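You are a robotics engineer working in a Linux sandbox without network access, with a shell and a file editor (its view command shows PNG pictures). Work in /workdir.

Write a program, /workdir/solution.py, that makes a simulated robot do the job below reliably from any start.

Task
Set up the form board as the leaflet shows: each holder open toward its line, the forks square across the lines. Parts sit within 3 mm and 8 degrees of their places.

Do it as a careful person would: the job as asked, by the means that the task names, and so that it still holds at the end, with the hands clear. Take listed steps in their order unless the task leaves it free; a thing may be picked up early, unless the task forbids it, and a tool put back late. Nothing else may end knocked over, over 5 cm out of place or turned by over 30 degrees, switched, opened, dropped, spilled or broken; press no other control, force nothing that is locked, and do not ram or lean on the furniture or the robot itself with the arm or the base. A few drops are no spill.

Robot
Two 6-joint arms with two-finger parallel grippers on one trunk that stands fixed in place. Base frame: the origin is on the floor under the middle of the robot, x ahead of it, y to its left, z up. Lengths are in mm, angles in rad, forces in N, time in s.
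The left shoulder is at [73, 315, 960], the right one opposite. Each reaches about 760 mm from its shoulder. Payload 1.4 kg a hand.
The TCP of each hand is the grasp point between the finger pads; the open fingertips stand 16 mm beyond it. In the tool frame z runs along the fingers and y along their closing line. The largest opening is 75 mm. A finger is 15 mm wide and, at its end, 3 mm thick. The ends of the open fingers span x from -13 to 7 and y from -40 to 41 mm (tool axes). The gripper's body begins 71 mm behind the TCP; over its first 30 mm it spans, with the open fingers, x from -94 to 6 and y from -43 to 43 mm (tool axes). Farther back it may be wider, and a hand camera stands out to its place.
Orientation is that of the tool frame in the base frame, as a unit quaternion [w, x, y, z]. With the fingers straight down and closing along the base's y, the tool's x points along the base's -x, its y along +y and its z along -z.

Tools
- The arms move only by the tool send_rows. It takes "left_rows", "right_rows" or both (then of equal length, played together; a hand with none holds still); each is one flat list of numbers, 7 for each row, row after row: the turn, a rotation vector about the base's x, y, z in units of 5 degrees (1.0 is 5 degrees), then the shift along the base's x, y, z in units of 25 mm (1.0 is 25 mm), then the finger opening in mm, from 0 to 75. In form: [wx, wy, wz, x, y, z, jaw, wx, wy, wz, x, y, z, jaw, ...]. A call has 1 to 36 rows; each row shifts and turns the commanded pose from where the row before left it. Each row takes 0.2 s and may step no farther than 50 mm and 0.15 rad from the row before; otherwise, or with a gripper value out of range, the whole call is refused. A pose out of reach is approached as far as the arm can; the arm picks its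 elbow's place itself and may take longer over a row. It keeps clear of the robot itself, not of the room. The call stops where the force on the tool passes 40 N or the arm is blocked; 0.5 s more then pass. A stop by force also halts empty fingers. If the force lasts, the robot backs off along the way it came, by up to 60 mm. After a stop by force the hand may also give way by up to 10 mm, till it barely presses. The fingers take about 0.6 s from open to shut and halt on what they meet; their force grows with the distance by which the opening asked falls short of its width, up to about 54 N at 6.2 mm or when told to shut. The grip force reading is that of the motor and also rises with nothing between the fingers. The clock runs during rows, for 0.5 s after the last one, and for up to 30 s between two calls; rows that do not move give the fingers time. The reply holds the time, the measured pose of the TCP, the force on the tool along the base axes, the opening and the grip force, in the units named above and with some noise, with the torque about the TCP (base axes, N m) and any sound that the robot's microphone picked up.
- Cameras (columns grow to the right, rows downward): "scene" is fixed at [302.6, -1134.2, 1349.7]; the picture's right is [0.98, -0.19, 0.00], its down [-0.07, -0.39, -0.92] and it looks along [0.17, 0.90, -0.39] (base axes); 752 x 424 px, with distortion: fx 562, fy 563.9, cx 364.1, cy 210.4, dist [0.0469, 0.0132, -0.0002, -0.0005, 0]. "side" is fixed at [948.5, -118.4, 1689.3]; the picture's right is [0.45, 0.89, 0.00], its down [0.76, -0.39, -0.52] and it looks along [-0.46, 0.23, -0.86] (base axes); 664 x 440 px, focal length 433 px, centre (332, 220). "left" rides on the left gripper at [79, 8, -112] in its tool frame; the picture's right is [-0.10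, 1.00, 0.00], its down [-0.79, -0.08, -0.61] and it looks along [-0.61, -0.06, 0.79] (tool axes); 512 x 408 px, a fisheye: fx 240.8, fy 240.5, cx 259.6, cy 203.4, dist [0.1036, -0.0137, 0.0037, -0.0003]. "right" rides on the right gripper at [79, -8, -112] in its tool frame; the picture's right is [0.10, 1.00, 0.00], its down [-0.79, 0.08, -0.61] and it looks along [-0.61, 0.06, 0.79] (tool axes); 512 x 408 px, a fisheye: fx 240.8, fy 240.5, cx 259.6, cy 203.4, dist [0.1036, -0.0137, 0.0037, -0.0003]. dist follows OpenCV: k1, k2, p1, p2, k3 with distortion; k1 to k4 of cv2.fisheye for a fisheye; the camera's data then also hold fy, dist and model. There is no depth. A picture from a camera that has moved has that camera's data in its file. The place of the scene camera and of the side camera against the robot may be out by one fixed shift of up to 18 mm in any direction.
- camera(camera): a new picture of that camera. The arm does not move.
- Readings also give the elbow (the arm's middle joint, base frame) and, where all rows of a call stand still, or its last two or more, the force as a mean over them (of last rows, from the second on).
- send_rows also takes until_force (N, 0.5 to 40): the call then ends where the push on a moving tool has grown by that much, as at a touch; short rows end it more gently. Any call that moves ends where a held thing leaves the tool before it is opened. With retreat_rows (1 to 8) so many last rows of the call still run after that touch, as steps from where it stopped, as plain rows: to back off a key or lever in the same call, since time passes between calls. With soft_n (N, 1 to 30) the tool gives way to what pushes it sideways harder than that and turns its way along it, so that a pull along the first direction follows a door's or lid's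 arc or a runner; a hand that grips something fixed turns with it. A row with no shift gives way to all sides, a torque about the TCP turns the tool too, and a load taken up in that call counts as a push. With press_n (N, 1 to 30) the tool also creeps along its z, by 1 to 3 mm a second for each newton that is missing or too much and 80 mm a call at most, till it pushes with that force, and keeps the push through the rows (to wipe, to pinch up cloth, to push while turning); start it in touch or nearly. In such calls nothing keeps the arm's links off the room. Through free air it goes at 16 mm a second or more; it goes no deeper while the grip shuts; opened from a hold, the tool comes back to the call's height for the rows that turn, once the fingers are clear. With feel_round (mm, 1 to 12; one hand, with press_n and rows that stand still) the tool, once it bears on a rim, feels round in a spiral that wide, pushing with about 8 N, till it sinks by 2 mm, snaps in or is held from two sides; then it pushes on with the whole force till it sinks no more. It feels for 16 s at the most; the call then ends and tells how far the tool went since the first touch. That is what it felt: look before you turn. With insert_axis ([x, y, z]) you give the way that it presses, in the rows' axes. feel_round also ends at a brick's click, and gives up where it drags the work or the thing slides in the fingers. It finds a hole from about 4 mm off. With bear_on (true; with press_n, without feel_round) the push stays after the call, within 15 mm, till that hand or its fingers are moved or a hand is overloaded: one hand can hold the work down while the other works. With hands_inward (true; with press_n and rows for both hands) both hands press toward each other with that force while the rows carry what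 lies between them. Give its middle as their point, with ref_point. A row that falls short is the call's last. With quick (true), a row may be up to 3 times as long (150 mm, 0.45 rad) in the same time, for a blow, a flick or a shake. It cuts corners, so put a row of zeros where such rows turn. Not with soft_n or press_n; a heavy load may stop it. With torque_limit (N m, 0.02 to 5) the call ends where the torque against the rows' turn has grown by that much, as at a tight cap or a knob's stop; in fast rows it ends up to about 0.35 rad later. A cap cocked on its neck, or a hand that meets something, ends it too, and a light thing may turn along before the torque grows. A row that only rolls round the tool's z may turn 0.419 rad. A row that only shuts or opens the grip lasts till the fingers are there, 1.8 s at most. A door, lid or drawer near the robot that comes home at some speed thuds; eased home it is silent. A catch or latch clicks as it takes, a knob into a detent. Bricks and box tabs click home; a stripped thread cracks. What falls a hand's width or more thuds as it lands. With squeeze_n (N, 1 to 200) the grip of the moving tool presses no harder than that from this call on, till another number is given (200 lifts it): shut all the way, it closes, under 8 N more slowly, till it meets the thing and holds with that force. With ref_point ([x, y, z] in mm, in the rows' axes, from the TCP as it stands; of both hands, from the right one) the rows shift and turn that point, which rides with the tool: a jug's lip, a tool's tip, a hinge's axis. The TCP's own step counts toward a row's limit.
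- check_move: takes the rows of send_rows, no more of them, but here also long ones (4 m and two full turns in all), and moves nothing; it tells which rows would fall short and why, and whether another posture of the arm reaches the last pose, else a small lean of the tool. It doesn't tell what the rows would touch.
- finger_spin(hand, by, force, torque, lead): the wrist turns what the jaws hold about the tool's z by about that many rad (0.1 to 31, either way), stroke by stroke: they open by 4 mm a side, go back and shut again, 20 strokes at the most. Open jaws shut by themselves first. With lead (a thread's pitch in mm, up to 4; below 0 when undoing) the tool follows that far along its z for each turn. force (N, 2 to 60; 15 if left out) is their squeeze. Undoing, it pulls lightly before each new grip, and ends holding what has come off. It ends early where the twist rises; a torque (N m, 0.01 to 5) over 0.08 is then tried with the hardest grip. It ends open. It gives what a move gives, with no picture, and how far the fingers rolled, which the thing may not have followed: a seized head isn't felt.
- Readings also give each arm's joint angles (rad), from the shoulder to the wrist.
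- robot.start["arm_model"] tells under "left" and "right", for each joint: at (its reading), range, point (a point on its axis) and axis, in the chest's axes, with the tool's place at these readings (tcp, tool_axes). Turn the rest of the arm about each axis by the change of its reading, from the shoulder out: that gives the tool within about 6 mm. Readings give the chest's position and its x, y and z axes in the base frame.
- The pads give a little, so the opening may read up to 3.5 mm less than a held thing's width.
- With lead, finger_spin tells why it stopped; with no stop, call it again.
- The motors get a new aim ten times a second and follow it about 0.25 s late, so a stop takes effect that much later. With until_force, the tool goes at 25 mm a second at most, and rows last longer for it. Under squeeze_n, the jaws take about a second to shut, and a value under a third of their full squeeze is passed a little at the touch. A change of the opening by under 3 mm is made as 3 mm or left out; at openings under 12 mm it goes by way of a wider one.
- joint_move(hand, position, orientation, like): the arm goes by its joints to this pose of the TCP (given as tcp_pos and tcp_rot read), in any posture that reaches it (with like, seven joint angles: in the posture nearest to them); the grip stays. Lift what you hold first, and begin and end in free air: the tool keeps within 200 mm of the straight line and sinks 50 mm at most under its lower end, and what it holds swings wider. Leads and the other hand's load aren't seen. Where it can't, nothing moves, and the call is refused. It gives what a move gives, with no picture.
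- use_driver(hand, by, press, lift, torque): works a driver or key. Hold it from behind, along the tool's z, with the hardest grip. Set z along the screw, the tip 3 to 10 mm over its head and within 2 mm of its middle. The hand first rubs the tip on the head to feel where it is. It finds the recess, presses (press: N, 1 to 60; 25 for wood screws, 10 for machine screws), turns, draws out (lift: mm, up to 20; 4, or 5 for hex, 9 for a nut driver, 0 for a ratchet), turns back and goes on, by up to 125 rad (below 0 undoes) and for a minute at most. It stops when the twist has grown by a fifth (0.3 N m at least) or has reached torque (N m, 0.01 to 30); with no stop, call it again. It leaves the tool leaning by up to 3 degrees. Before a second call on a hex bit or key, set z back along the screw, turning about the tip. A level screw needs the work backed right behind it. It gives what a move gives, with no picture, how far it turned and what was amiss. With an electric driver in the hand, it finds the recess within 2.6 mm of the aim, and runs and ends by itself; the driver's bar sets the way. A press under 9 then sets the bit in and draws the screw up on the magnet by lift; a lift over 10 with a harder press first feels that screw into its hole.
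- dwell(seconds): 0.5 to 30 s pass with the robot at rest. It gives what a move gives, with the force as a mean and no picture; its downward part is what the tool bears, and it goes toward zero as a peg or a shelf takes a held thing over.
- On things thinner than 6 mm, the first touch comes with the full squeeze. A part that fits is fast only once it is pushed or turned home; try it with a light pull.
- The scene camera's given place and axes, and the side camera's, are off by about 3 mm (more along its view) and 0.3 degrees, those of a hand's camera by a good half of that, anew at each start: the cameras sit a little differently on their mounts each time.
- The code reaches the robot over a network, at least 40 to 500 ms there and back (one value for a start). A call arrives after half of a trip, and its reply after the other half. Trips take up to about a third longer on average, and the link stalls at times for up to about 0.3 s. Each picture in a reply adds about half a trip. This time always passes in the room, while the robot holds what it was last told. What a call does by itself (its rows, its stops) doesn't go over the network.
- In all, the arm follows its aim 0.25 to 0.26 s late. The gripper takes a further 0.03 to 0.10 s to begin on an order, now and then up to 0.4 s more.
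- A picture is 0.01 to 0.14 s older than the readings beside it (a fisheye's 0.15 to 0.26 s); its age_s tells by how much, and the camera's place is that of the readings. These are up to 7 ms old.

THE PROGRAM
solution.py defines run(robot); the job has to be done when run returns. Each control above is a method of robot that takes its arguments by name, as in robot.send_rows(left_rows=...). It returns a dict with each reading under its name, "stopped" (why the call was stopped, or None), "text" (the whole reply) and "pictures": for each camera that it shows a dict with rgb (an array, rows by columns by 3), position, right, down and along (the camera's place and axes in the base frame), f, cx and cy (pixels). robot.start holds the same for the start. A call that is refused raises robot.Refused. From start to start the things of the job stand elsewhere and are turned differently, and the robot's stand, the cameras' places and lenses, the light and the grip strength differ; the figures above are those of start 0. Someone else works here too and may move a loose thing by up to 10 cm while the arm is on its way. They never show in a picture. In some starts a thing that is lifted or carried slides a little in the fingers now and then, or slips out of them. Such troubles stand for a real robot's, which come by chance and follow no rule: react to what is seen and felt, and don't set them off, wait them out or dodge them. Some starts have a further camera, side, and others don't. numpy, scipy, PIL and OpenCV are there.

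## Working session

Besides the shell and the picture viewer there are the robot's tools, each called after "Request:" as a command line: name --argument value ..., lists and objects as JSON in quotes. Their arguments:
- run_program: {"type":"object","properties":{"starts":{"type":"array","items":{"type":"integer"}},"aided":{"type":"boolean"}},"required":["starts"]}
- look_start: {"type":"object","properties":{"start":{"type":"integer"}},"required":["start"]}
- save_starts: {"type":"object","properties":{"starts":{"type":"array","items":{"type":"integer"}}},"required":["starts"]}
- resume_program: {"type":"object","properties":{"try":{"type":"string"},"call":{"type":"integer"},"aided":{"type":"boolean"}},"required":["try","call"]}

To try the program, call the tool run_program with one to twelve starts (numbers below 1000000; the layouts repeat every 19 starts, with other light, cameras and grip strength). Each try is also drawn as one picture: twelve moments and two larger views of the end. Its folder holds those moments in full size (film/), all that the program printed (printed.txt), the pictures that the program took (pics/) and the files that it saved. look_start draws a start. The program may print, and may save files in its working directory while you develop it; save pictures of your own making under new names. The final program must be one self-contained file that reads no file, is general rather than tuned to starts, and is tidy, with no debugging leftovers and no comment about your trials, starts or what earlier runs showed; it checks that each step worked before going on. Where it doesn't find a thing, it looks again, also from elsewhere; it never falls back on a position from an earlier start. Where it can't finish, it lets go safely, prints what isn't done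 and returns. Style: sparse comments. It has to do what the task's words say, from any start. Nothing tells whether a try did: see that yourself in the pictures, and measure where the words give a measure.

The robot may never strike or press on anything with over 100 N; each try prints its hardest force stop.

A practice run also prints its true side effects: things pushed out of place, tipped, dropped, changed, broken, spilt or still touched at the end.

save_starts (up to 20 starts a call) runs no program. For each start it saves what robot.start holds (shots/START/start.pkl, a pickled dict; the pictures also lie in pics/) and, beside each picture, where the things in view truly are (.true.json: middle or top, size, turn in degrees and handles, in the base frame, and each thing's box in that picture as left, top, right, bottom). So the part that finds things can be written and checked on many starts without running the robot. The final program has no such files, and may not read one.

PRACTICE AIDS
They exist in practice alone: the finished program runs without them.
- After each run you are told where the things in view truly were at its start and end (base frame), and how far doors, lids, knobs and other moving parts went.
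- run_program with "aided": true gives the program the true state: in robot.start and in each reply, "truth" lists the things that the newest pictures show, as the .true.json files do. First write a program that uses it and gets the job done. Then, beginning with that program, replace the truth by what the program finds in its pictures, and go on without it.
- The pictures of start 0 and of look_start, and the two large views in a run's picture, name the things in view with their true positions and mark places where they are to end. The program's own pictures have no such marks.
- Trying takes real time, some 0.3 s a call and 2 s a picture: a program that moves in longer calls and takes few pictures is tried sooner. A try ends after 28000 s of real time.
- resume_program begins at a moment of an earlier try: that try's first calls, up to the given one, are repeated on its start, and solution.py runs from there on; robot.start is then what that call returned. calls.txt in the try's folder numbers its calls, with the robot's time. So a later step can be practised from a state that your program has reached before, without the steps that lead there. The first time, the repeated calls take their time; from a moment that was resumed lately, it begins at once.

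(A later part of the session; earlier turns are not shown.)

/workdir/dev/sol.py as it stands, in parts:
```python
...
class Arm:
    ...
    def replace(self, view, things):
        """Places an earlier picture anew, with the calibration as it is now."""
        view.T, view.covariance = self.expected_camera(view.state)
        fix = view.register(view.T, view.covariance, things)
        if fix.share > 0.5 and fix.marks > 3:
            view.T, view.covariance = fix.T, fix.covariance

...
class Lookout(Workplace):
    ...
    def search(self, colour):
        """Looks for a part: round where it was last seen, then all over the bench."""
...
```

```bash
cd /workdir && cat > dev/st.py <<'E'
import sys,glob,re,collections
# hold looks that slid or are off, insertion tries, reviews
for f in sorted(glob.glob(f'/workdir/runs/{sys.argv[1]}*/log.txt')):
    print(f.split('/')[-2]);col='';c=collections.Counter();over=0
    for l in open(f):
        l=re.sub(r' +',' ',l.strip()).replace('[ ','[').replace(' ]',']');w=l.split()
        if len(w)<2: continue
        if w[1]=='===':
            col=w[2]+(' tips' if ' 57.]' in l else '');c['steps']+=1
        if w[1]=='over': over+=1
        if w[1] in('released','===','replanned') and over: c['tries%d'%over]+=1;over=0
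        if w[1]=='pushed': c['pushed']+=1
        if w[1]=='review': c['review']+=1
        if w[1]=='hold':
            c['hold']+=1
            m=re.search(r'err \[(.*?)\] tilt (\d+)/(\d+)',l);bad=False
            if m:
                e=[float(x) for x in m[1].split()];bad=max(abs(e[0]),abs(e[1]))>2.2 or abs(e[2])>3.2 or abs(int(m[2])-int(m[3]))>4
            if bad or 'SLID' in l: print('  ','BAD' if bad else 'ok ',col,l[:150])
    print('  ',dict(c))
E
python3 dev/st.py 013
```

```text
013_start30
   BAD blue [83] hold carried w 45.0 SLID [29.3 6.9 14.6] alt [29.3 6.9 14.6] gain 0.75 of 0.58 err [-2.6 -2.7 2.3] tilt 30/31 dyaw 0.0
   BAD blue [85] hold carried w 45.0 stay [-0. -0.1 -0.] alt [-0.9 -0.4 0.] gain 0.02 of 0.64 err [-0.4 -4. -0.5] tilt 1/2 dyaw -0.3
   BAD green [121] hold carried w 45.2 stay [-0.1 0.8 0.5] alt [-3.3 0. 1.5] gain 0.02 of 0.79 err [0.3 1.5 -0.2] tilt 43/49 dyaw -0.4
   ok  black [295] hold carried w 12.9 SLID [-0.3 -0.3 -0.2] alt [-0.3 -0.3 -0.2] gain 0.12 of 0.45 err [0.4 -0.8 0.3] tilt 0/0 dyaw 0.2
   {'steps': 27, 'hold': 43, 'review': 47, 'tries1': 18}
013_start33
   BAD yellow [108] hold gripped w 46.1 stay [-0.4 -0.2 -0.] alt [-0.9 -0.6 0.3] gain 0.04 of 0.52 noreg err [-4.2 -3.3 0.5] tilt 1/1 dyaw -7.2
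   BAD yellow [111] hold carried w 46.1 SLID [-0.2 0.1 0.1] alt [-0.2 0.1 0.1] gain 0.11 of 0.75 err [-4.7 -0.6 0.9] tilt 1/2 dyaw -6.7
   BAD yellow [115] hold missed w 46.1 stay [0.6 0.1 0.3] alt [0.5 -0.3 0.5] gain -0.01 of 0.54 noreg err [-4.8 0.9 0.8] tilt 4/3 dyaw -5.9
   BAD yellow [122] hold missed w 46.1 stay [0.5 -0.1 0.2] alt [0.4 -0.3 0.3] gain -0.00 of 0.55 noreg err [-4.1 0.8 0.7] tilt 4/4 dyaw -4.9
   BAD yellow [128] hold missed w 46.1 SLID [-1.5 -0.7 0.] alt [-1.5 -0.7 0.] gain 0.22 of 0.77 noreg err [-3.3 0.5 1.1] tilt 6/4 dyaw -4.2
   BAD yellow [134] hold missed w 46.1 stay [0.1 -0.2 0.] alt [-2.4 -0.8 -0.4] gain -0.12 of 0.54 err [-3.6 -0.9 0.8] tilt 3/2 dyaw -4.4
   BAD yellow [141] hold missed w 46.1 stay [0. 0.1 0.2] alt [-0. -0. 0.3] gain -0.00 of 0.61 noreg err [-4.3 1.3 0.9] tilt 5/3 dyaw -3.2
   BAD yellow [148] hold missed w 46.0 stay [-0.1 -0.3 0.] alt [-0.1 -0.4 0.2] gain -0.01 of 0.52 err [-3.5 0.3 0.6] tilt 3/1 dyaw -3.7
   BAD white [196] hold gripped w 22.4 SLID [-28.5 7.3 20.8] alt [-28.5 7.3 20.8] gain 0.28 of 0.25 err [-1.8 6. -18.3] tilt 107/78 dyaw 0.0
   BAD white [199] hold carried w 22.4 SLID [-22.9 -9.5 -1.6] alt [-22.9 -9.5 -1.6] gain 0.09 of -0.06 err [-0.9 -6.4 -13.5] tilt 112/61 dyaw 0.0
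   BAD white [201] hold carried w 22.4 stay [-0. -0.1 -0.1] alt [-1. -0. -0.5] gain -0.01 of 0.07 err [6.1 3.3 -12.4] tilt 91/41 dyaw 0.0
   BAD white [223] hold carried w 22.4 SLID [30.9 -1.7 2.7] alt [30.9 -1.7 2.7] gain 0.09 of 0.17 err [3.2 -0.6 -6.7] tilt 59/89 dyaw 0.0
   BAD white [225] hold carried w 22.4 stay [-0. 0.1 0.1] alt [15.9 3.1 4.1] gain 0.01 of -0.01 err [6.1 -1.9 -5.] tilt 90/57 dyaw 0.0
   BAD white [241] hold gripped w 22.6 stay [0. -0.6 -0.5] alt [-3.1 2.9 4.6] gain 0.15 of 0.14 err [6.7 0.8 0.6] tilt 91/90 dyaw 0.0
   BAD white [244] hold carried w 22.6 SLID [-9.7 -0.1 8.5] alt [-9.7 -0.1 8.5] gain 0.27 of 0.81 noreg err [-1.5 5.6 -7.6] tilt 80/89 dyaw 0.0
   BAD white [301] hold gripped w 22.3 stay [-0.1 -0. 0.] alt [-4.5 -11.9 -1.8] gain 0.13 of 0.02 err [-25.6 -8.6 1.1] tilt 93/90 dyaw 0.0
   BAD white [304] hold carried w 22.3 SLID [56.7 -3.5 9.4] alt [56.7 -3.5 9.4] gain 0.20 of 0.04 err [13.4 16.5 -5.5] tilt 147/93 dyaw 0.0
   BAD white [306] hold carried w 22.3 stay [0. -0. -0.] alt [-1.1 -1.1 -0.7] gain 0.01 of -0.45 noreg err [-7.1 3.9 -19.1] tilt 91/149 dyaw 0.0
   BAD white [322] hold gripped w 22.7 SLID [31. 18.4 6.7] alt [31. 18.4 6.7] gain 0.18 of -0.01 noreg err [3.3 -0.6 -20.8] tilt 150/180 dyaw 0.0
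   BAD white [325] hold carried w 22.7 SLID [-36.2 -22.9 -2.2] alt [-36.2 -22.9 -2.2] gain 0.45 of 0.31 err [3.5 -1.6 -4.7] tilt 126/120 dyaw 0.0
   BAD white [327] hold carried w 22.7 stay [0. -0.1 -0.1] alt [6.4 2.7 -3.9] gain 0.05 of 0.28 err [-0.3 -1. -6.6] tilt 90/85 dyaw 0.0
   BAD orange [401] hold gripped w 16.6 stay [0.5 0.1 0.1] alt [-28. 3.8 11.1] gain 0.06 of 0.54 noreg err [2.5 -0.2 -0.2] tilt 0/0 dyaw 0.0
   BAD orange [404] hold carried w 16.6 SLID [-3.2 0.2 6.1] alt [-3.2 0.2 6.1] gain 0.08 of 1.02 err [1. -0.1 -7.7] tilt 54/57 dyaw 0.0
   ok  black [531] hold carried w 12.7 SLID [1.4 0.1 -0.1] alt [1.4 0.1 -0.1] gain 0.14 of 0.30 err [0.6 -0.4 0.] tilt 2/1 dyaw -0.4
   {'steps': 31, 'hold': 65, 'tries1': 18, 'review': 70, 'tries6': 1}
013_start41
   ok  orange [220] hold gripped w 18.2 SLID [-0.6 0. 0.7] alt [-0.6 0. 0.7] gain 0.16 of 0.54 err [0.6 -0.9 0.1] tilt 63/63 dyaw 0.0
   ok  black [255] hold carried w 13.0 SLID [3.6 0.1 -0.8] alt [3.6 0.1 -0.8] gain 0.18 of 0.38 err [0. -0.2 1.7] tilt 4/1 dyaw 0.0
   ok  black [316] hold carried w 12.8 SLID [0.8 0.1 0.] alt [0.8 0.1 0.] gain 0.12 of 0.23 err [-0.6 0.3 1.] tilt 1/1 dyaw -1.1
   {'steps': 18, 'hold': 36, 'review': 25, 'tries1': 17}
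013_start46
   ok  black [272] hold carried w 13.0 SLID [4.5 0.2 -1.2] alt [4.5 0.2 -1.2] gain 0.18 of 0.49 err [1.3 -0.5 1.6] tilt 5/1 dyaw -0.3
   ok  black [332] hold carried w 12.8 SLID [1.7 0.2 0.1] alt [1.7 0.2 0.1] gain 0.16 of 0.26 err [0. -0.3 0.1] tilt 2/1 dyaw -0.2
   {'steps': 20, 'hold': 36, 'review': 43, 'tries1': 16, 'pushed': 1}
013_start50
   ok  black [278] hold carried w 12.9 SLID [2.4 -0.1 -3.3] alt [2.4 -0.1 -3.3] gain 0.15 of 0.37 err [0.2 -0.5 2.6] tilt 3/0 dyaw 0.2
   {'steps': 17, 'hold': 32, 'tries1': 15, 'review': 25}
013_start53
   ok  blue [85] hold carried w 45.1 SLID [1.2 0.4 0.6] alt [1.2 0.4 0.6] gain 0.08 of 0.87 err [0.7 -0.1 -0.5] tilt 2/1 dyaw 0.2
   ok  black [367] hold carried w 13.0 SLID [-1.7 -0.1 0.1] alt [-1.7 -0.1 0.1] gain 0.12 of 0.68 err [0.5 0.5 0.2] tilt 2/0 dyaw 0.4
   BAD black tips [402] hold carried w 26.0 SLID [-9.7 -3.7 11.7] alt [-9.7 -3.7 11.7] gain 0.13 of 1.18 err [-0.3 -5.9 -8.5] tilt 9/2 dyaw 1.7
   BAD black tips [408] hold missed w 26.0 stay [0.1 0.2 -0.1] alt [0.1 0.5 -0.6] gain -0.03 of 1.03 err [0.2 -4.6 -8.9] tilt 1/9 dyaw 0.7
   BAD black tips [501] hold gripped w 26.0 stay [-0.2 0.5 0.] alt [-6.9 -0.4 1.3] gain -0.04 of 0.96 err [-0.1 0.2 -2.] tilt 96/90 dyaw -60.2
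   ok  black [519] hold gripped w 13.0 SLID [1.1 -0.2 0.5] alt [1.1 -0.2 0.5] gain 0.18 of 0.41 err [0.4 0.8 0.4] tilt 1/0 dyaw -0.4
   ok  black [533] hold gripped w 13.0 SLID [3.1 -0.3 -1.1] alt [3.1 -0.3 -1.1] gain 0.17 of 0.52 err [0.3 0.3 1.2] tilt 3/0 dyaw -0.0
   ok  black [550] hold carried w 13.0 SLID [3.2 0.2 0.3] alt [3.2 0.2 0.3] gain 0.15 of 0.36 err [0.3 0.4 0.9] tilt 3/1 dyaw 0.2
   ok  black [554] hold missed w 13.0 SLID [-0.5 -0.4 1.1] alt [-0.5 -0.4 1.1] gain 0.04 of 0.35 err [0.6 -0. 0.2] tilt 1/4 dyaw -0.4
   ok  black [581] hold gripped w 13.0 SLID [2.8 -0.4 0.2] alt [2.8 -0.4 0.2] gain 0.19 of 0.45 err [0.8 1.1 0.] tilt 3/1 dyaw 0.3
   ok  black [648] hold gripped w 13.0 SLID [3.2 -0.1 0.1] alt [3.2 -0.1 0.1] gain 0.17 of 0.39 err [0.7 1.1 0.1] tilt 3/0 dyaw -0.6
   BAD black [666] hold carried w 13.0 SLID [17. -0.1 0.9] alt [17. -0.1 0.9] gain 0.09 of 0.43 err [2. 3.7 -1.1] tilt 17/0 dyaw -0.0
   BAD black [668] hold carried w 13.0 stay [-0. -0.1 -0.1] alt [-12.6 -0.9 0.7] gain 0.08 of 0.20 err [3.7 2.5 0.] tilt 1/16 dyaw 0.3
   BAD black [673] hold missed w 13.0 SLID [-12. -0.3 0.1] alt [-12. -0.3 0.1] gain 0.05 of 0.23 err [1.4 0.9 -0.6] tilt 12/17 dyaw -0.3
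   BAD black [677] hold carried w 13.0 stay [0. -0.1 -0.1] alt [-0. -0.1 -0.6] gain 0.02 of 0.40 err [1.4 0.9 -0.6] tilt 0/5 dyaw 0.1
   BAD black [691] hold carried w 13.0 SLID [5.7 0.3 -1.3] alt [5.7 0.3 -1.3] gain 0.15 of 0.51 err [0.9 0.5 1.2] tilt 6/0 dyaw -0.3
   ok  black [743] hold gripped w 13.0 SLID [3.7 -0.1 0.4] alt [3.7 -0.1 0.4] gain 0.18 of 0.50 err [0.9 0.8 -0.1] tilt 4/0 dyaw 0.1
   ok  black [775] hold carried w 13.0 SLID [3.1 0.1 -0.6] alt [3.1 0.1 -0.6] gain 0.19 of 0.46 err [0.6 0.8 1.] tilt 3/0 dyaw -0.0
   ok  black [816] hold carried w 13.0 SLID [3.5 0.3 -1.2] alt [3.5 0.3 -1.2] gain 0.15 of 0.37 err [0.4 0.1 1.1] tilt 4/0 dyaw 0.3
   ok  black [826] hold gripped w 13.0 SLID [3.5 -0.1 -0.6] alt [3.5 -0.1 -0.6] gain 0.15 of 0.45 err [0.9 0.6 0.3] tilt 3/0 dyaw -0.1
   ok  black [843] hold carried w 13.0 SLID [2.4 -0.1 -1.4] alt [2.4 -0.1 -1.4] gain 0.15 of 0.31 err [-0. -0. 1.1] tilt 3/0 dyaw 0.0
   ok  black [929] hold gripped w 13.0 SLID [3.8 -0.3 -1.4] alt [3.8 -0.3 -1.4] gain 0.17 of 0.44 err [-0.2 0.8 1.1] tilt 4/1 dyaw 0.8
   BAD black [1002] hold carried w 13.0 SLID [18.5 1.4 -3.6] alt [18.5 1.4 -3.6] gain 0.17 of 0.49 err [1.7 3.3 1.9] tilt 18/0 dyaw -0.3
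   BAD black [1004] hold carried w 13.0 stay [0. 0.2 0.1] alt [2.1 0.1 1.2] gain -0.03 of 0.33 err [3.7 -1.2 2.5] tilt 23/4 dyaw -0.2
   ok  black [1021] hold carried w 13.0 SLID [1.8 -0. -0.6] alt [1.8 -0. -0.6] gain 0.12 of 0.32 err [0. 0.1 1.4] tilt 2/0 dyaw -0.1
   {'review': 118, 'steps': 67, 'hold': 125, 'tries1': 55, 'pushed': 1, 'tries2': 1}
```

```bash
cd /workdir && wc -l src/*.py && cat src/10_base.py src/20_station.py src/25_parts.py
```

```text
   231 src/10_base.py
   125 src/20_station.py
   130 src/25_parts.py
   200 src/30_view.py
   266 src/40_arm.py
    54 src/45_ground.py
   281 src/50_finding.py
   176 src/60_workplace.py
   232 src/65_lookout.py
   203 src/70_planning.py
   245 src/80_handling.py
   118 src/90_job.py
  2261 total
"""Sets up the form board: holders, clip nests, guide posts and forks, in the leaflet's order.

All places are in the board's frame (origin in the middle of its top, x away from the robot,
y to the left). Every hand picture is registered on the board's drawing, which also calibrates
the arms. Parts are found by fitting their models to the pictures.
"""
import collections
import functools
import itertools

import cv2
import numpy as np
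from scipy import ndimage
from scipy.optimize import least_squares
from scipy.spatial import ConvexHull, cKDTree
from scipy.spatial.transform import Rotation

PI = np.pi
UP = np.array([0.0, 0.0, 1.0])
rad = np.radians


# ---------------------------------------------------------------- poses

def unit(v):
    v = np.asarray(v, float)
    return v / np.maximum(np.linalg.norm(v, axis=-1, keepdims=True), 1e-12)


def norm(v):
    return np.linalg.norm(v, axis=-1)


def rot(v):
    v = np.asarray(v, float)
    if v.ndim == 1:
        return cv2.Rodrigues(v)[0]
    return Rotation.from_rotvec(np.nan_to_num(v.reshape(-1, 3))).as_matrix().reshape(v.shape + (3,))


def rotvec(R):
    return Rotation.from_matrix(R.reshape(-1, 3, 3)).as_rotvec().reshape(R.shape[:-1])


def pose(R=np.eye(3), p=(0, 0, 0)):
    R, p = np.asarray(R, float), np.asarray(p, float)
    T = np.zeros(np.broadcast_shapes(R.shape[:-2], p.shape[:-1]) + (4, 4))
    T[..., :3, :3], T[..., :3, 3], T[..., 3, 3] = R, p, 1
    return T


def shift(p):
    return pose(p=p)


def turn(v):
    return pose(rot(v))


def twist(x):
    x = np.asarray(x, float)
    return pose(rot(x[..., :3]), x[..., 3:6])


def untwist(T):
    return np.concatenate([rotvec(T[..., :3, :3]), T[..., :3, 3]], -1)


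def inv(T):
    R = np.swapaxes(T[..., :3, :3], -1, -2)
    return pose(R, -(R @ T[..., :3, 3:])[..., 0])


def carry(T, P):
    P = np.asarray(P, float)
    if T.ndim == 2:
        return P @ T[:3, :3].T + T[:3, 3]
    if P.ndim == 1:
        return T[..., :3, :3] @ P + T[..., :3, 3]
    return P @ np.swapaxes(T[..., :3, :3], -1, -2) + T[..., None, :3, 3]


def angle(a, b):
    return np.arccos(np.clip((unit(a) * unit(b)).sum(-1), -1, 1))


def align(a, b):
    """The shortest turn that takes direction a to direction b."""
    axis = np.cross(a, b)
    if norm(axis) < 1e-9:
        axis = np.cross(a, [0.6, 0.8, 0.013])
    return rot(unit(axis) * angle(a, b))


def blend(A, B, t):
    return pose(rot(rotvec(B[:3, :3] @ A[:3, :3].T) * t) @ A[:3, :3], A[:3, 3] * (1 - t) + B[:3, 3] * t)


# ---------------------------------------------------------------- arm kinematics (base frame)

SIDE = {"left": 1, "right": -1}
Q_LOW = np.array([-2.583, -1.536, 0.035, -1.536, 0.035, -2.059])
Q_HIGH = np.array([3.019, 2.059, 3.054, 1.536, 3.107, 2.059])
Q_SQUARE = np.array([0, 0, PI / 2, PI / 2, PI / 2, 0])
JOINT_AT = np.array([[0, 0, 0], [20, 0, 0], [20, 0, 264], [265, 0, 324], [265, 0, 250], [265, 0, 250.0]])
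FINGERS_DOWN = np.diag([-1.0, 1, -1])
UPPER_ARM, FOREARM, FOREARM_BEND = 264.0, np.hypot(245, 60), np.arctan2(60, 245)
LINK_MASS = np.array([1.5, 1.0, 0.47, 0.4, 0.7])
WRIST_LINK, WRIST_IN_TOOL = 74.0, np.array([-44, 0, -166.3])


def forward(side, q):
    """Tool pose, joint points and joint axes, from the arm's root."""
    q = np.asarray(q, float)
    axes = np.array([[0, 0, -side], [0, 1, 0], [0, 1, 0], [0, 1, 0], [side, 0, 0], [0, 0, side]], float)
    T = np.broadcast_to(np.eye(4), q.shape[:-1] + (4, 4))
    points, directions = [], []
    for i in range(6):
        points.append(carry(T, JOINT_AT[i]))
        directions.append(T[..., :3, :3] @ axes[i])
        R = rot((q[..., i, None] - Q_SQUARE[i]) * axes[i])
        T = T @ pose(R, JOINT_AT[i] - R @ JOINT_AT[i])
    tool = T @ pose(FINGERS_DOWN, JOINT_AT[5] - FINGERS_DOWN @ WRIST_IN_TOOL)
    return tool, np.stack(points, -2), np.stack(directions, -2)


def inverse(side, T):
    """Joint angles for tool poses given from the arm's root; NaN where out of reach."""
    W = carry(T, WRIST_IN_TOOL)
    yaw = np.arctan2(W[..., 1], W[..., 0])
    M = rot(-yaw[..., None] * UP) @ T[..., :3, :3] @ FINGERS_DOWN
    pitch = np.arctan2(M[..., 0, 2], M[..., 2, 2])
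    lean = -np.arcsin(np.clip(M[..., 1, 2], -1, 1))
    roll = np.arctan2(M[..., 1, 0], M[..., 1, 1])
    x = np.hypot(W[..., 0], W[..., 1]) - JOINT_AT[1, 0] + WRIST_LINK * np.sin(pitch)
    z = W[..., 2] + WRIST_LINK * np.cos(pitch)
    c = (x * x + z * z - UPPER_ARM ** 2 - FOREARM ** 2) / (2 * UPPER_ARM * FOREARM)
    bend = np.arccos(np.where(np.abs(c) <= 1, c, np.nan))
    q2 = np.arctan2(x, z) - np.arctan2(FOREARM * np.sin(bend), UPPER_ARM + FOREARM * np.cos(bend))
    q3 = bend + FOREARM_BEND
    return np.stack([-side * yaw, q2, q3, pitch + PI - q2 - q3, PI / 2 + side * lean, side * roll], -1)


def gravity_torque(side, q):
    tool, points, axes = forward(side, q)
    centres = np.concatenate([(points[..., 1:5, :] + points[..., 2:, :]) / 2, carry(tool, (-40, 0, -95))[..., None, :]], -2)
    moments = np.cross(centres[..., None, :, :] - points[..., None, :], -9.81e-3 * UP)
    return ((moments * axes[..., None, :]).sum(-1) * LINK_MASS * (np.arange(6)[:, None] <= np.arange(1, 6))).sum(-1)


def joint_room(q):
    """How far the joints are from their ends and the elbow from straight."""
    room = np.minimum(q - Q_LOW, Q_HIGH - q).min(-1)
    return np.nan_to_num(np.minimum(room, 4 * (0.9985 - np.cos((q[..., 2] - FOREARM_BEND) / 2))), nan=-1.0)


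# ---------------------------------------------------------------- convex models

class Solid:
    def __init__(self, vertices, tag="body"):
        self.tag = tag
        self.vertices = np.asarray(vertices, float)
        hull = ConvexHull(self.vertices)
        _, first, face = np.unique(np.round(hull.equations, 4) + 0.0, axis=0, return_index=True, return_inverse=True)
        face = face.ravel()
        self.normals, self.offsets = hull.equations[first, :3], hull.equations[first, 3]
        self.triangles = self.vertices[hull.simplices]
        self.edges = []
        for i, (corners, beside) in enumerate(zip(hull.simplices, hull.neighbors)):
            for k, j in enumerate(beside):
                if i < j and face[i] != face[j]:
                    a, b = self.vertices[np.delete(corners, k)]
                    self.edges.append((a, b, self.normals[face[i]], self.normals[face[j]]))

    def distance(self, P):
        return (self.normals @ P.reshape(-1, 3).T + self.offsets[:, None]).max(0).reshape(P.shape[:-1])

    def hit(self, origin, rays):
        """Distance along each ray to the solid, inf if it misses."""
        slope = self.normals @ rays.reshape(-1, 3).T
        with np.errstate(divide="ignore", invalid="ignore"):
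            t = -(self.normals @ origin.reshape(-1, 3).T + self.offsets[:, None]) / slope
        near, far = np.where(slope < 0, t, -np.inf).max(0), np.where(slope >= 0, t, np.inf).min(0)
        return np.where((near < far) & (near > 0), near, np.inf).reshape(np.broadcast_shapes(origin.shape, rays.shape)[:-1])

    def moved(self, T):
        return Solid(carry(T, self.vertices), self.tag)


def box(x0, x1, y0, y1, z0, z1, tag="body"):
    return Solid(list(itertools.product((x0, x1), (y0, y1), (z0, z1))), tag)


def lathe(profile, at=(0, 0), tag="body", sides=20):
    a = np.arange(sides) * 2 * PI / sides
    grow = 2 / (1 + np.cos(PI / sides))
    return Solid([(at[0] + grow * r * np.cos(t), at[1] + grow * r * np.sin(t), z) for r, z in profile for t in a], tag)


def rod(a, b, radius, tag="body", sides=6):
    a, b = np.asarray(a, float), np.asarray(b, float)
    return lathe([(radius, 0), (radius, norm(b - a))], tag=tag, sides=sides).moved(pose(align(UP, b - a), a))


def distance(solids, P):
    return np.min([s.distance(P) for s in solids], axis=0)


def depth(solids, origin, rays):
    return np.min([s.hit(origin, rays) for s in solids], axis=0)


def surface_points(solids, step):
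    """Points spread over the outside of the solids, corners and edges first."""
    found = [s.vertices for s in solids]
    for s in solids:
        found += [np.linspace(a, b, int(norm(b - a) / step) + 2) for a, b, _, _ in s.edges]
    for s in solids:
        for a, b, c in s.triangles:
            n = int(2 * max(norm(b - a), norm(c - a), norm(c - b)) / step) + 1
            i, j = np.triu_indices(n + 1)
            found.append(a + np.outer(i, b - a) / n + np.outer(j - i, c - a) / n)
    P = np.vstack(found)
    P = P[distance(solids, P) > -0.3]
    tree, free, keep = cKDTree(P), np.ones(len(P), bool), []
    for i in range(len(P)):
        if free[i]:
            keep.append(i)
            free[tree.query_ball_point(P[i], 0.7 * step)] = False
    return P[keep]


# ---------------------------------------------------------------- the board's drawing and the station

HOLDER_PLACES = {"red": (0, 200, -90), "blue": (118, 70, 180), "yellow": (-90, -202, 90), "green": (80, -200, 135)}
NEST_PLACES = [(0, 22, 0), (-90, -148, 0)]
POST_PLACES = [(25, 94, 0), (-27, -12, 0), (-55, -61, 0), (29, -108, 0)]
FORK_PLACES = [(0, 140, 0), (66, 70, 90), (0, -75, 0), (35, -155, 45), (-90, -105, 0)]
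SPARE_HOLES = [(80, 150), (85, -10), (100, -70), (-75, 35)]
FORK_RACK_HOLES = [(x, y) for x in range(-125, 126, 50) for y in (308, 362)]
HOLDER_RACK_HOLES = [(x, y) for x in (86, 22, -42, -106) for y in (-306, -334)]
PIN_PITCH, PIN_LENGTH, TABLE = 28.0, 14.0, -20.0


def place_pose(place):
    return pose(rot(UP * rad(place[2])), (place[0], place[1], 0))


HOLDER_HOLES = [tuple(carry(place_pose(p), (s * PIN_PITCH / 2, 0, 0))[:2])
                for p in HOLDER_PLACES.values() for s in (-1, 1)]
BOARD_HOLES = HOLDER_HOLES + [p[:2] for p in NEST_PLACES + POST_PLACES + FORK_PLACES] + SPARE_HOLES
HOLE_MARKS = np.array([(*h, -2.2) for h in BOARD_HOLES] + [(*h, 0) for h in FORK_RACK_HOLES + HOLDER_RACK_HOLES])

BOARD = box(-150, 150, -240, 240, TABLE, 0, "board")
STATION = [BOARD,
           box(-145, 145, 287, 383, TABLE, 0, "rack"), box(-145, 145, 275, 395, TABLE, TABLE + 3, "rack"),
           box(-140, 120, -354, -286, TABLE, 0, "rack"), box(-140, 120, -366, -274, TABLE, TABLE + 3, "rack"),
           box(245, 470, -665, -495, TABLE, 110, "bin"), box(285, 470, 495, 685, TABLE, 15, "coil")]
BENCH = box(-207, 470, -685, 685, TABLE - 30, TABLE, "bench")
LEAFLET = Solid([(x, y, TABLE + z) for x, z in ((0, 0), (193, 0), (140, 265), (150, 265)) for y in (-210, 210)], "leaflet")
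LEAFLET_ZONE = box(170, 480, -340, 340, TABLE, 250)
SHOULDER_PLATE = box(-80, 162, -440, 440, 830, 895, "robot")


def drawn_lines():
    """The printed strokes as (points, width)."""
    def frame(place, corners):
        return carry(place_pose(place), [(x, y, 0) for x, y in corners])[:, :2]

    def ring(place, r):
        return frame(place, [(r * np.cos(a), r * np.sin(a)) for a in np.linspace(0, 2 * PI, 17)])

    lines = [([(0, 177), (0, 36)], 6), ([(0, 8), (0, -120), (63.7, -183.7)], 6), ([(0, 70), (95, 70)], 3.5),
             ([(0, -35), (-55, -35), (-90, -70), (-90, -134)], 3.5), ([(-90, -162), (-90, -179)], 3.5),
             ([(143, 233), (-143, 233), (-143, -233), (143, -233), (143, 233)], 0.6),
             ([(-85, 227), (-137, 227), (-137, 83), (-85, 83), (-85, 227)], 0.5)]
    lines += [(frame(p, [(24, 20), (-25, 20), (-25, -20), (24, -20)]), 2) for p in HOLDER_PLACES.values()]
    lines += [(frame(p, [(15.5, 8.5), (-15.5, 8.5), (-15.5, -8.5), (15.5, -8.5), (15.5, 8.5)]), 0.8)
              for p in FORK_PLACES]
    return lines + [(ring(p, 11.9), 1.5) for p in POST_PLACES] + [(ring(p, 13.7), 0.8) for p in NEST_PLACES]


def line_marks():
    """Points on the strokes, clear of holes and crossings, with their directions and widths."""
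    marks = []
    for k, (points, width) in enumerate(drawn_lines()):
        for a, b in zip(np.array(points[:-1], float), np.array(points[1:], float)):
            n = max(int(norm(b - a) / (4 if width > 1 else 7)), 1)
            ends = 0.5 if n < 3 else 1
            marks += [(*(a + (b - a) * t), *unit(b - a), width, k) for t in np.linspace(ends / n, 1 - ends / n, max(n - 1, 1))]
    M = np.array(marks)
    gap = norm(M[:, None, :2] - M[None, :, :2]) - M[None, :, 4] / 2
    keep = (np.where(M[:, None, 5] != M[None, :, 5], gap, 99).min(1) > 3.5)
    keep &= norm(M[:, None, :2] - HOLE_MARKS[None, :, :2]).min(1) > 9.5
    M, zero = M[keep], np.zeros((keep.sum(), 1))
    return np.hstack([M[:, :2], zero]), np.hstack([M[:, 2:4], zero]), M[:, 4]


def ink_map():
    """Distance in mm from each square millimetre of the tops to the nearest print, hole or screw."""
    def at(points):
        return np.rint((np.array(points, float)[..., ::-1] + INK_ORIGIN[::-1]) * 16).astype(np.int32)

    blank = np.ones(2 * INK_ORIGIN, np.uint8)
    for points, width in drawn_lines():
        cv2.polylines(blank, [at(points)], False, 0, max(int(width), 1), shift=4)
    for spots, r in ((BOARD_HOLES, 7), (FORK_RACK_HOLES + HOLDER_RACK_HOLES + SCREWS, 5)):
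        for p in spots:
            cv2.circle(blank, at(p).tolist(), 16 * r, 0, -1, shift=4)
    for x0, x1, y0, y1 in LETTERING:
        cv2.rectangle(blank, *at([(x0, y0), (x1, y1)]).tolist(), 0, -1, shift=4)
    return cv2.distanceTransform(blank, cv2.DIST_L2, 5)


SCREWS = [(132, 224), (132, -224), (-132, -224), (-132, 40)]
LETTERING = [(x - 7, x + 7, y - 10, y + 10) for x, y in ((-32, 200), (118, 32), (-122, -202), (122, -200))] + [
    (-107, -91, 113, 197), (-119, -112, 92, 218), (-132, -124, 115, 196)]
INK_ORIGIN = np.array([160, 400])
INK = ink_map()
HOLES = cKDTree(HOLE_MARKS[:, :2])
LINE_POINTS, LINE_ALONG, LINE_WIDTH = line_marks()


# ---------------------------------------------------------------- the hand (tool frame)

def finger(sign):
    """One finger with its pad at y = 0, as two convex pieces."""
    tip = [(x, y, 15.5) for x in (6.5, -3) for y in (0, 3)]
    neck = [(6.5, 0.5, -7), (6.5, 6, -7), (-19, 0.5, -7), (-19, 4, -7)]
    root = [(6.5, 2.5, -64), (6.5, 24, -64), (6.5, 24, -48), (-82, 2.5, -64), (-90, 24, -64),
            (-60, 2, -46), (-90, 24, -59)]
    return [Solid(np.array(v) * (1, sign, 1), "finger") for v in (tip + neck, neck + root)]


FINGER = {1: finger(1), -1: finger(-1)}
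HAND_BODY = [box(-94, 6, -43, 43, -92, -70, "hand"), box(-88, -70, -12, 12, -112, -92, "hand"),
             lathe([(30, -195), (30, -92)], (-44, 0), "hand", 12)]
SLIDE = {s: box(-8, 6.5, -34 * s, 24 * s, -72, -62, "hand") for s in (1, -1)}
CAMERA_ARM = [box(72, 100, -21, 21, -135, -107), rod((-15, 0, -122), (80, 0, -122), 9)]
FINGER_POINTS = np.vstack([P[(P[:, 2] > -12) == tip] for tip, step in ((True, 6.0), (False, 12.0))
                           for P in [surface_points(FINGER[1], step)]]) + (0, 0.01, 0)
FINGERS = np.vstack([FINGER_POINTS, FINGER_POINTS * (1, -1, 1)])
BODY_POINTS = surface_points(HAND_BODY + CAMERA_ARM, 16.0)


def hand_depth(origin, rays, jaw):
    """Distance along rays (tool frame) to the hand."""
    d = depth(HAND_BODY, origin, rays)
    for s in (1, -1):
        d = np.minimum(d, depth(FINGER[s] + [SLIDE[s]], origin - (0, s * jaw / 2, 0), rays))
    return d



def finger_points(jaw):
    return FINGERS + np.sign(FINGERS) * (0, jaw / 2, 0)


# ---------------------------------------------------------------- the parts (origin on the board's top, z up)

def sphere_points(n):
    z = 1 - (np.arange(n) + 0.5) * 2 / n
    a = np.arange(n) * PI * (3 - 5 ** 0.5)
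    return np.c_[np.sqrt(1 - z * z) * np.cos(a), np.sqrt(1 - z * z) * np.sin(a), z]


SIGHTS = sphere_points(240)
Outline = collections.namedtuple("Outline", "points along rim")
Templates = collections.namedtuple("Templates", "spots areas tags points along weights")
TAGS = ("body", "steel", "bore")


class Model:
    def __init__(self, kind, solids, centre, symmetry, detail, boost=1.0, pins=((0, 0),), step=2.0):
        """detail is the weight of the metal and the bore in a match, boost makes up for a part that shows poorly."""
        self.kind, self.solids, self.symmetry, self.detail, self.boost = kind, solids, symmetry, detail, boost
        self.centre = np.array([0, 0, centre], float)
        self.pins = np.array([(x, y, 0.0) for x, y in pins])
        corners = np.vstack([s.vertices for s in solids])
        self.middle = (corners.min(0) + corners.max(0)) / 2
        self.radius = norm(corners - self.middle).max()
        self.reach = norm(corners - self.centre).max()
        self.hull = corners[ConvexHull(corners).vertices]
        found = []
        for s in solids:
            others = [o for o in solids if o is not s]
            for a, b, n1, n2 in s.edges:
                n = int(np.ceil(norm(b - a) / step))
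                for P in a + np.outer((np.arange(n) + 0.5) / n, b - a):
                    sharp = n1 @ n2 < 0.75
                    probes = P + 0.3 * np.array([n1 - 0.5 * n2, n2 - 0.5 * n1])
                    seam = others and distance(others, probes).min() < 0 < distance(others, P[None] + 0.3 * (n1 + n2))
                    buried = others and distance(others, P[None] + 0.3 * (n1 + n2)) < 0
                    if not seam and not buried:
                        found.append((*P, *unit(b - a), *n1, *n2, sharp, norm(b - a) / n))
        self.edge_table = np.array(found)

    def points(self):
        return surface_points(self.solids, 3.0)

    def few_points(self):
        return surface_points(self.solids, 0.22 * self.radius + 1)

    def templates(self):
        """For each line of sight, points spread over what is seen of the part and along its edges."""
        def spread(count, among):
            return np.linspace(0, among, count, endpoint=False).astype(int)

        grid = np.moveaxis(np.mgrid[-1:1:61j, -1:1:61j], 0, -1).reshape(-1, 2) * self.radius
        cell, rows = (self.radius / 30) ** 2, []
        grid = grid[norm(grid) < self.radius]
        grid = grid[np.argsort(np.rint(grid[:, 0] / 4) * 1e3 + grid[:, 1], kind="stable")]
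        tag_of = np.array([TAGS.index(s.tag) for s in self.solids])
        for sight in SIGHTS:
            origins = self.middle + 100 * sight + grid @ align(UP, sight)[:, :2].T
            hits = np.array([s.hit(origins, -sight) for s in self.solids])
            far, tags = hits.min(0), tag_of[hits.argmin(0)]
            spots, areas = [], []
            for count, k in ((70, tags == 0), (30, tags > 0)):
                k = np.flatnonzero(k & np.isfinite(far))
                areas += [len(k) * cell / count] * count
                spots += list(k[spread(count, len(k))]) if len(k) else [spots[0] if spots else far.argmin()] * count
            edge = self.outline(self.middle + 250 * sight)
            length = np.cumsum(norm(np.cross(edge.along, sight)))
            k = np.searchsorted(length, (np.arange(110) + 0.5) / 110 * length[-1])
            along = edge.along[k] / norm(np.cross(edge.along[k], sight))[:, None] * length[-1] / 110
            rows.append((origins[spots] - far[spots, None] * sight, areas, tags[spots], edge.points[k], along, edge.rim[k]))
        spots, areas, tags, points, along, rim = (np.array(x, np.float32) for x in zip(*rows))
        areas *= np.where(tags > 0, self.detail, 1)
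        steel = distance([s for s in self.solids if s.tag == "body"], points) > 0.5
        weights = ((0.7 + 0.3 * rim) * np.where(steel, min(self.detail, 1), 1)).astype(np.float32)
        along /= (norm(along) * rim * weights).sum(1).mean()
        return Templates(spots, areas / areas.sum(1).mean(), tags.astype(np.int32), points, along, weights)

    def lookalikes(self):
        """Turns of the part that leave it looking much the same."""
        turns = Rotation.create_group("O").as_matrix() if self.symmetry else np.array([np.eye(3), np.diag([1.0, -1, -1])])
        return pose(turns, self.centre - turns @ self.centre)

    def apart(self, A, B):
        """How far poses differ: in mm at the centre, and in rad beyond the part's symmetry."""
        turns = [angle(A[..., :3, 2], B[..., :3, 2])]
        if self.symmetry:
            a = angle(A[..., :3, 0], B[..., :3, 0])
            turns.append(a if self.symmetry == 1 else np.minimum(a, PI - a))
        return norm(carry(A, self.centre) - carry(B, self.centre)), np.max(turns, axis=0)

    def nearest(self, T, like):
        """The pose that is the same as T for this part and turned most like the other."""
        if not self.symmetry:
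            return pose(align(like[:3, 2], T[:3, 2]) @ like[:3, :3], T[:3, 3])
        return T @ turn(UP * PI) if self.symmetry == 2 and T[:3, 0] @ like[:3, 0] < 0 else T

    def outline(self, eye):
        """The edge points seen from eye, their directions, lengths and whether they lie on the rim."""
        E = self.edge_table
        front1, front2 = (((eye - E[:, :3]) * E[:, k:k + 3]).sum(1) > 0 for k in (6, 9))
        rim = front1 != front2
        keep = rim | (front1 & (E[:, 12] > 0))
        E, rim = E[keep], rim[keep]
        to = E[:, :3] + 0.05 * (E[:, 6:9] + E[:, 9:12]) - eye
        seen = depth(self.solids, eye, unit(to)) > norm(to) - 0.5
        return Outline(E[seen, :3], E[seen, 3:6] * E[seen, 13:], rim[seen])


def pin(x=0):
    return lathe([(2.7, -PIN_LENGTH), (3.7, 1 - PIN_LENGTH), (3.7, 0.3)], (x, 0), "steel", 12)


HOLDER = Model("holder", [box(-22.8, 22.8, -17.8, 17.8, 0.3, 9.2), box(-22.8, -16.1, -17.8, 17.8, 9.2, 29.6),
                          box(-16.1, 22.8, 12.9, 17.8, 9.2, 23.6), box(-16.1, 22.8, -17.8, -12.9, 9.2, 23.6),
                          pin(-14), pin(14)], 12, 1, 1.5, pins=((-14, 0), (14, 0)))
NEST = Model("nest", [lathe([(12, 0), (12, 29.7)]), pin(), lathe([(3.6, 29.6), (3.6, 29.8)], tag="bore", sides=12)], 14, 0, 2.0)
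POST = Model("post", [lathe([(10, 0), (10, 4.4)]), lathe([(6.5, 4.4), (6.5, 54.3)]),
                      lathe([(9.6, 54.3), (9.6, 57.2)]), pin()], 28, 0, 1.5)
FORK = Model("fork", [box(-13.2, 13.2, -6.8, 6.8, 0, 12), pin()]
             + [rod((s * x0, 0, z0), (s * x1, 0, z1), 2.4, "steel", 10) for s in (1, -1)
                for x0, z0, x1, z1 in ((8.6, 12, 8.6, 46), (8.6, 46, 12.5, 60.5))], 8, 2, 0.5, 1.5)
MODELS = {"red": HOLDER, "blue": HOLDER, "yellow": HOLDER, "green": HOLDER, "white": NEST, "orange": POST, "black": FORK}
PLACES = ([(colour, place_pose(p)) for colour, p in HOLDER_PLACES.items()] + [("white", place_pose(p)) for p in NEST_PLACES]
          + [("orange", place_pose(p)) for p in POST_PLACES] + [("black", place_pose(p)) for p in FORK_PLACES])
STOCK = collections.Counter(colour for colour, _ in PLACES)
```

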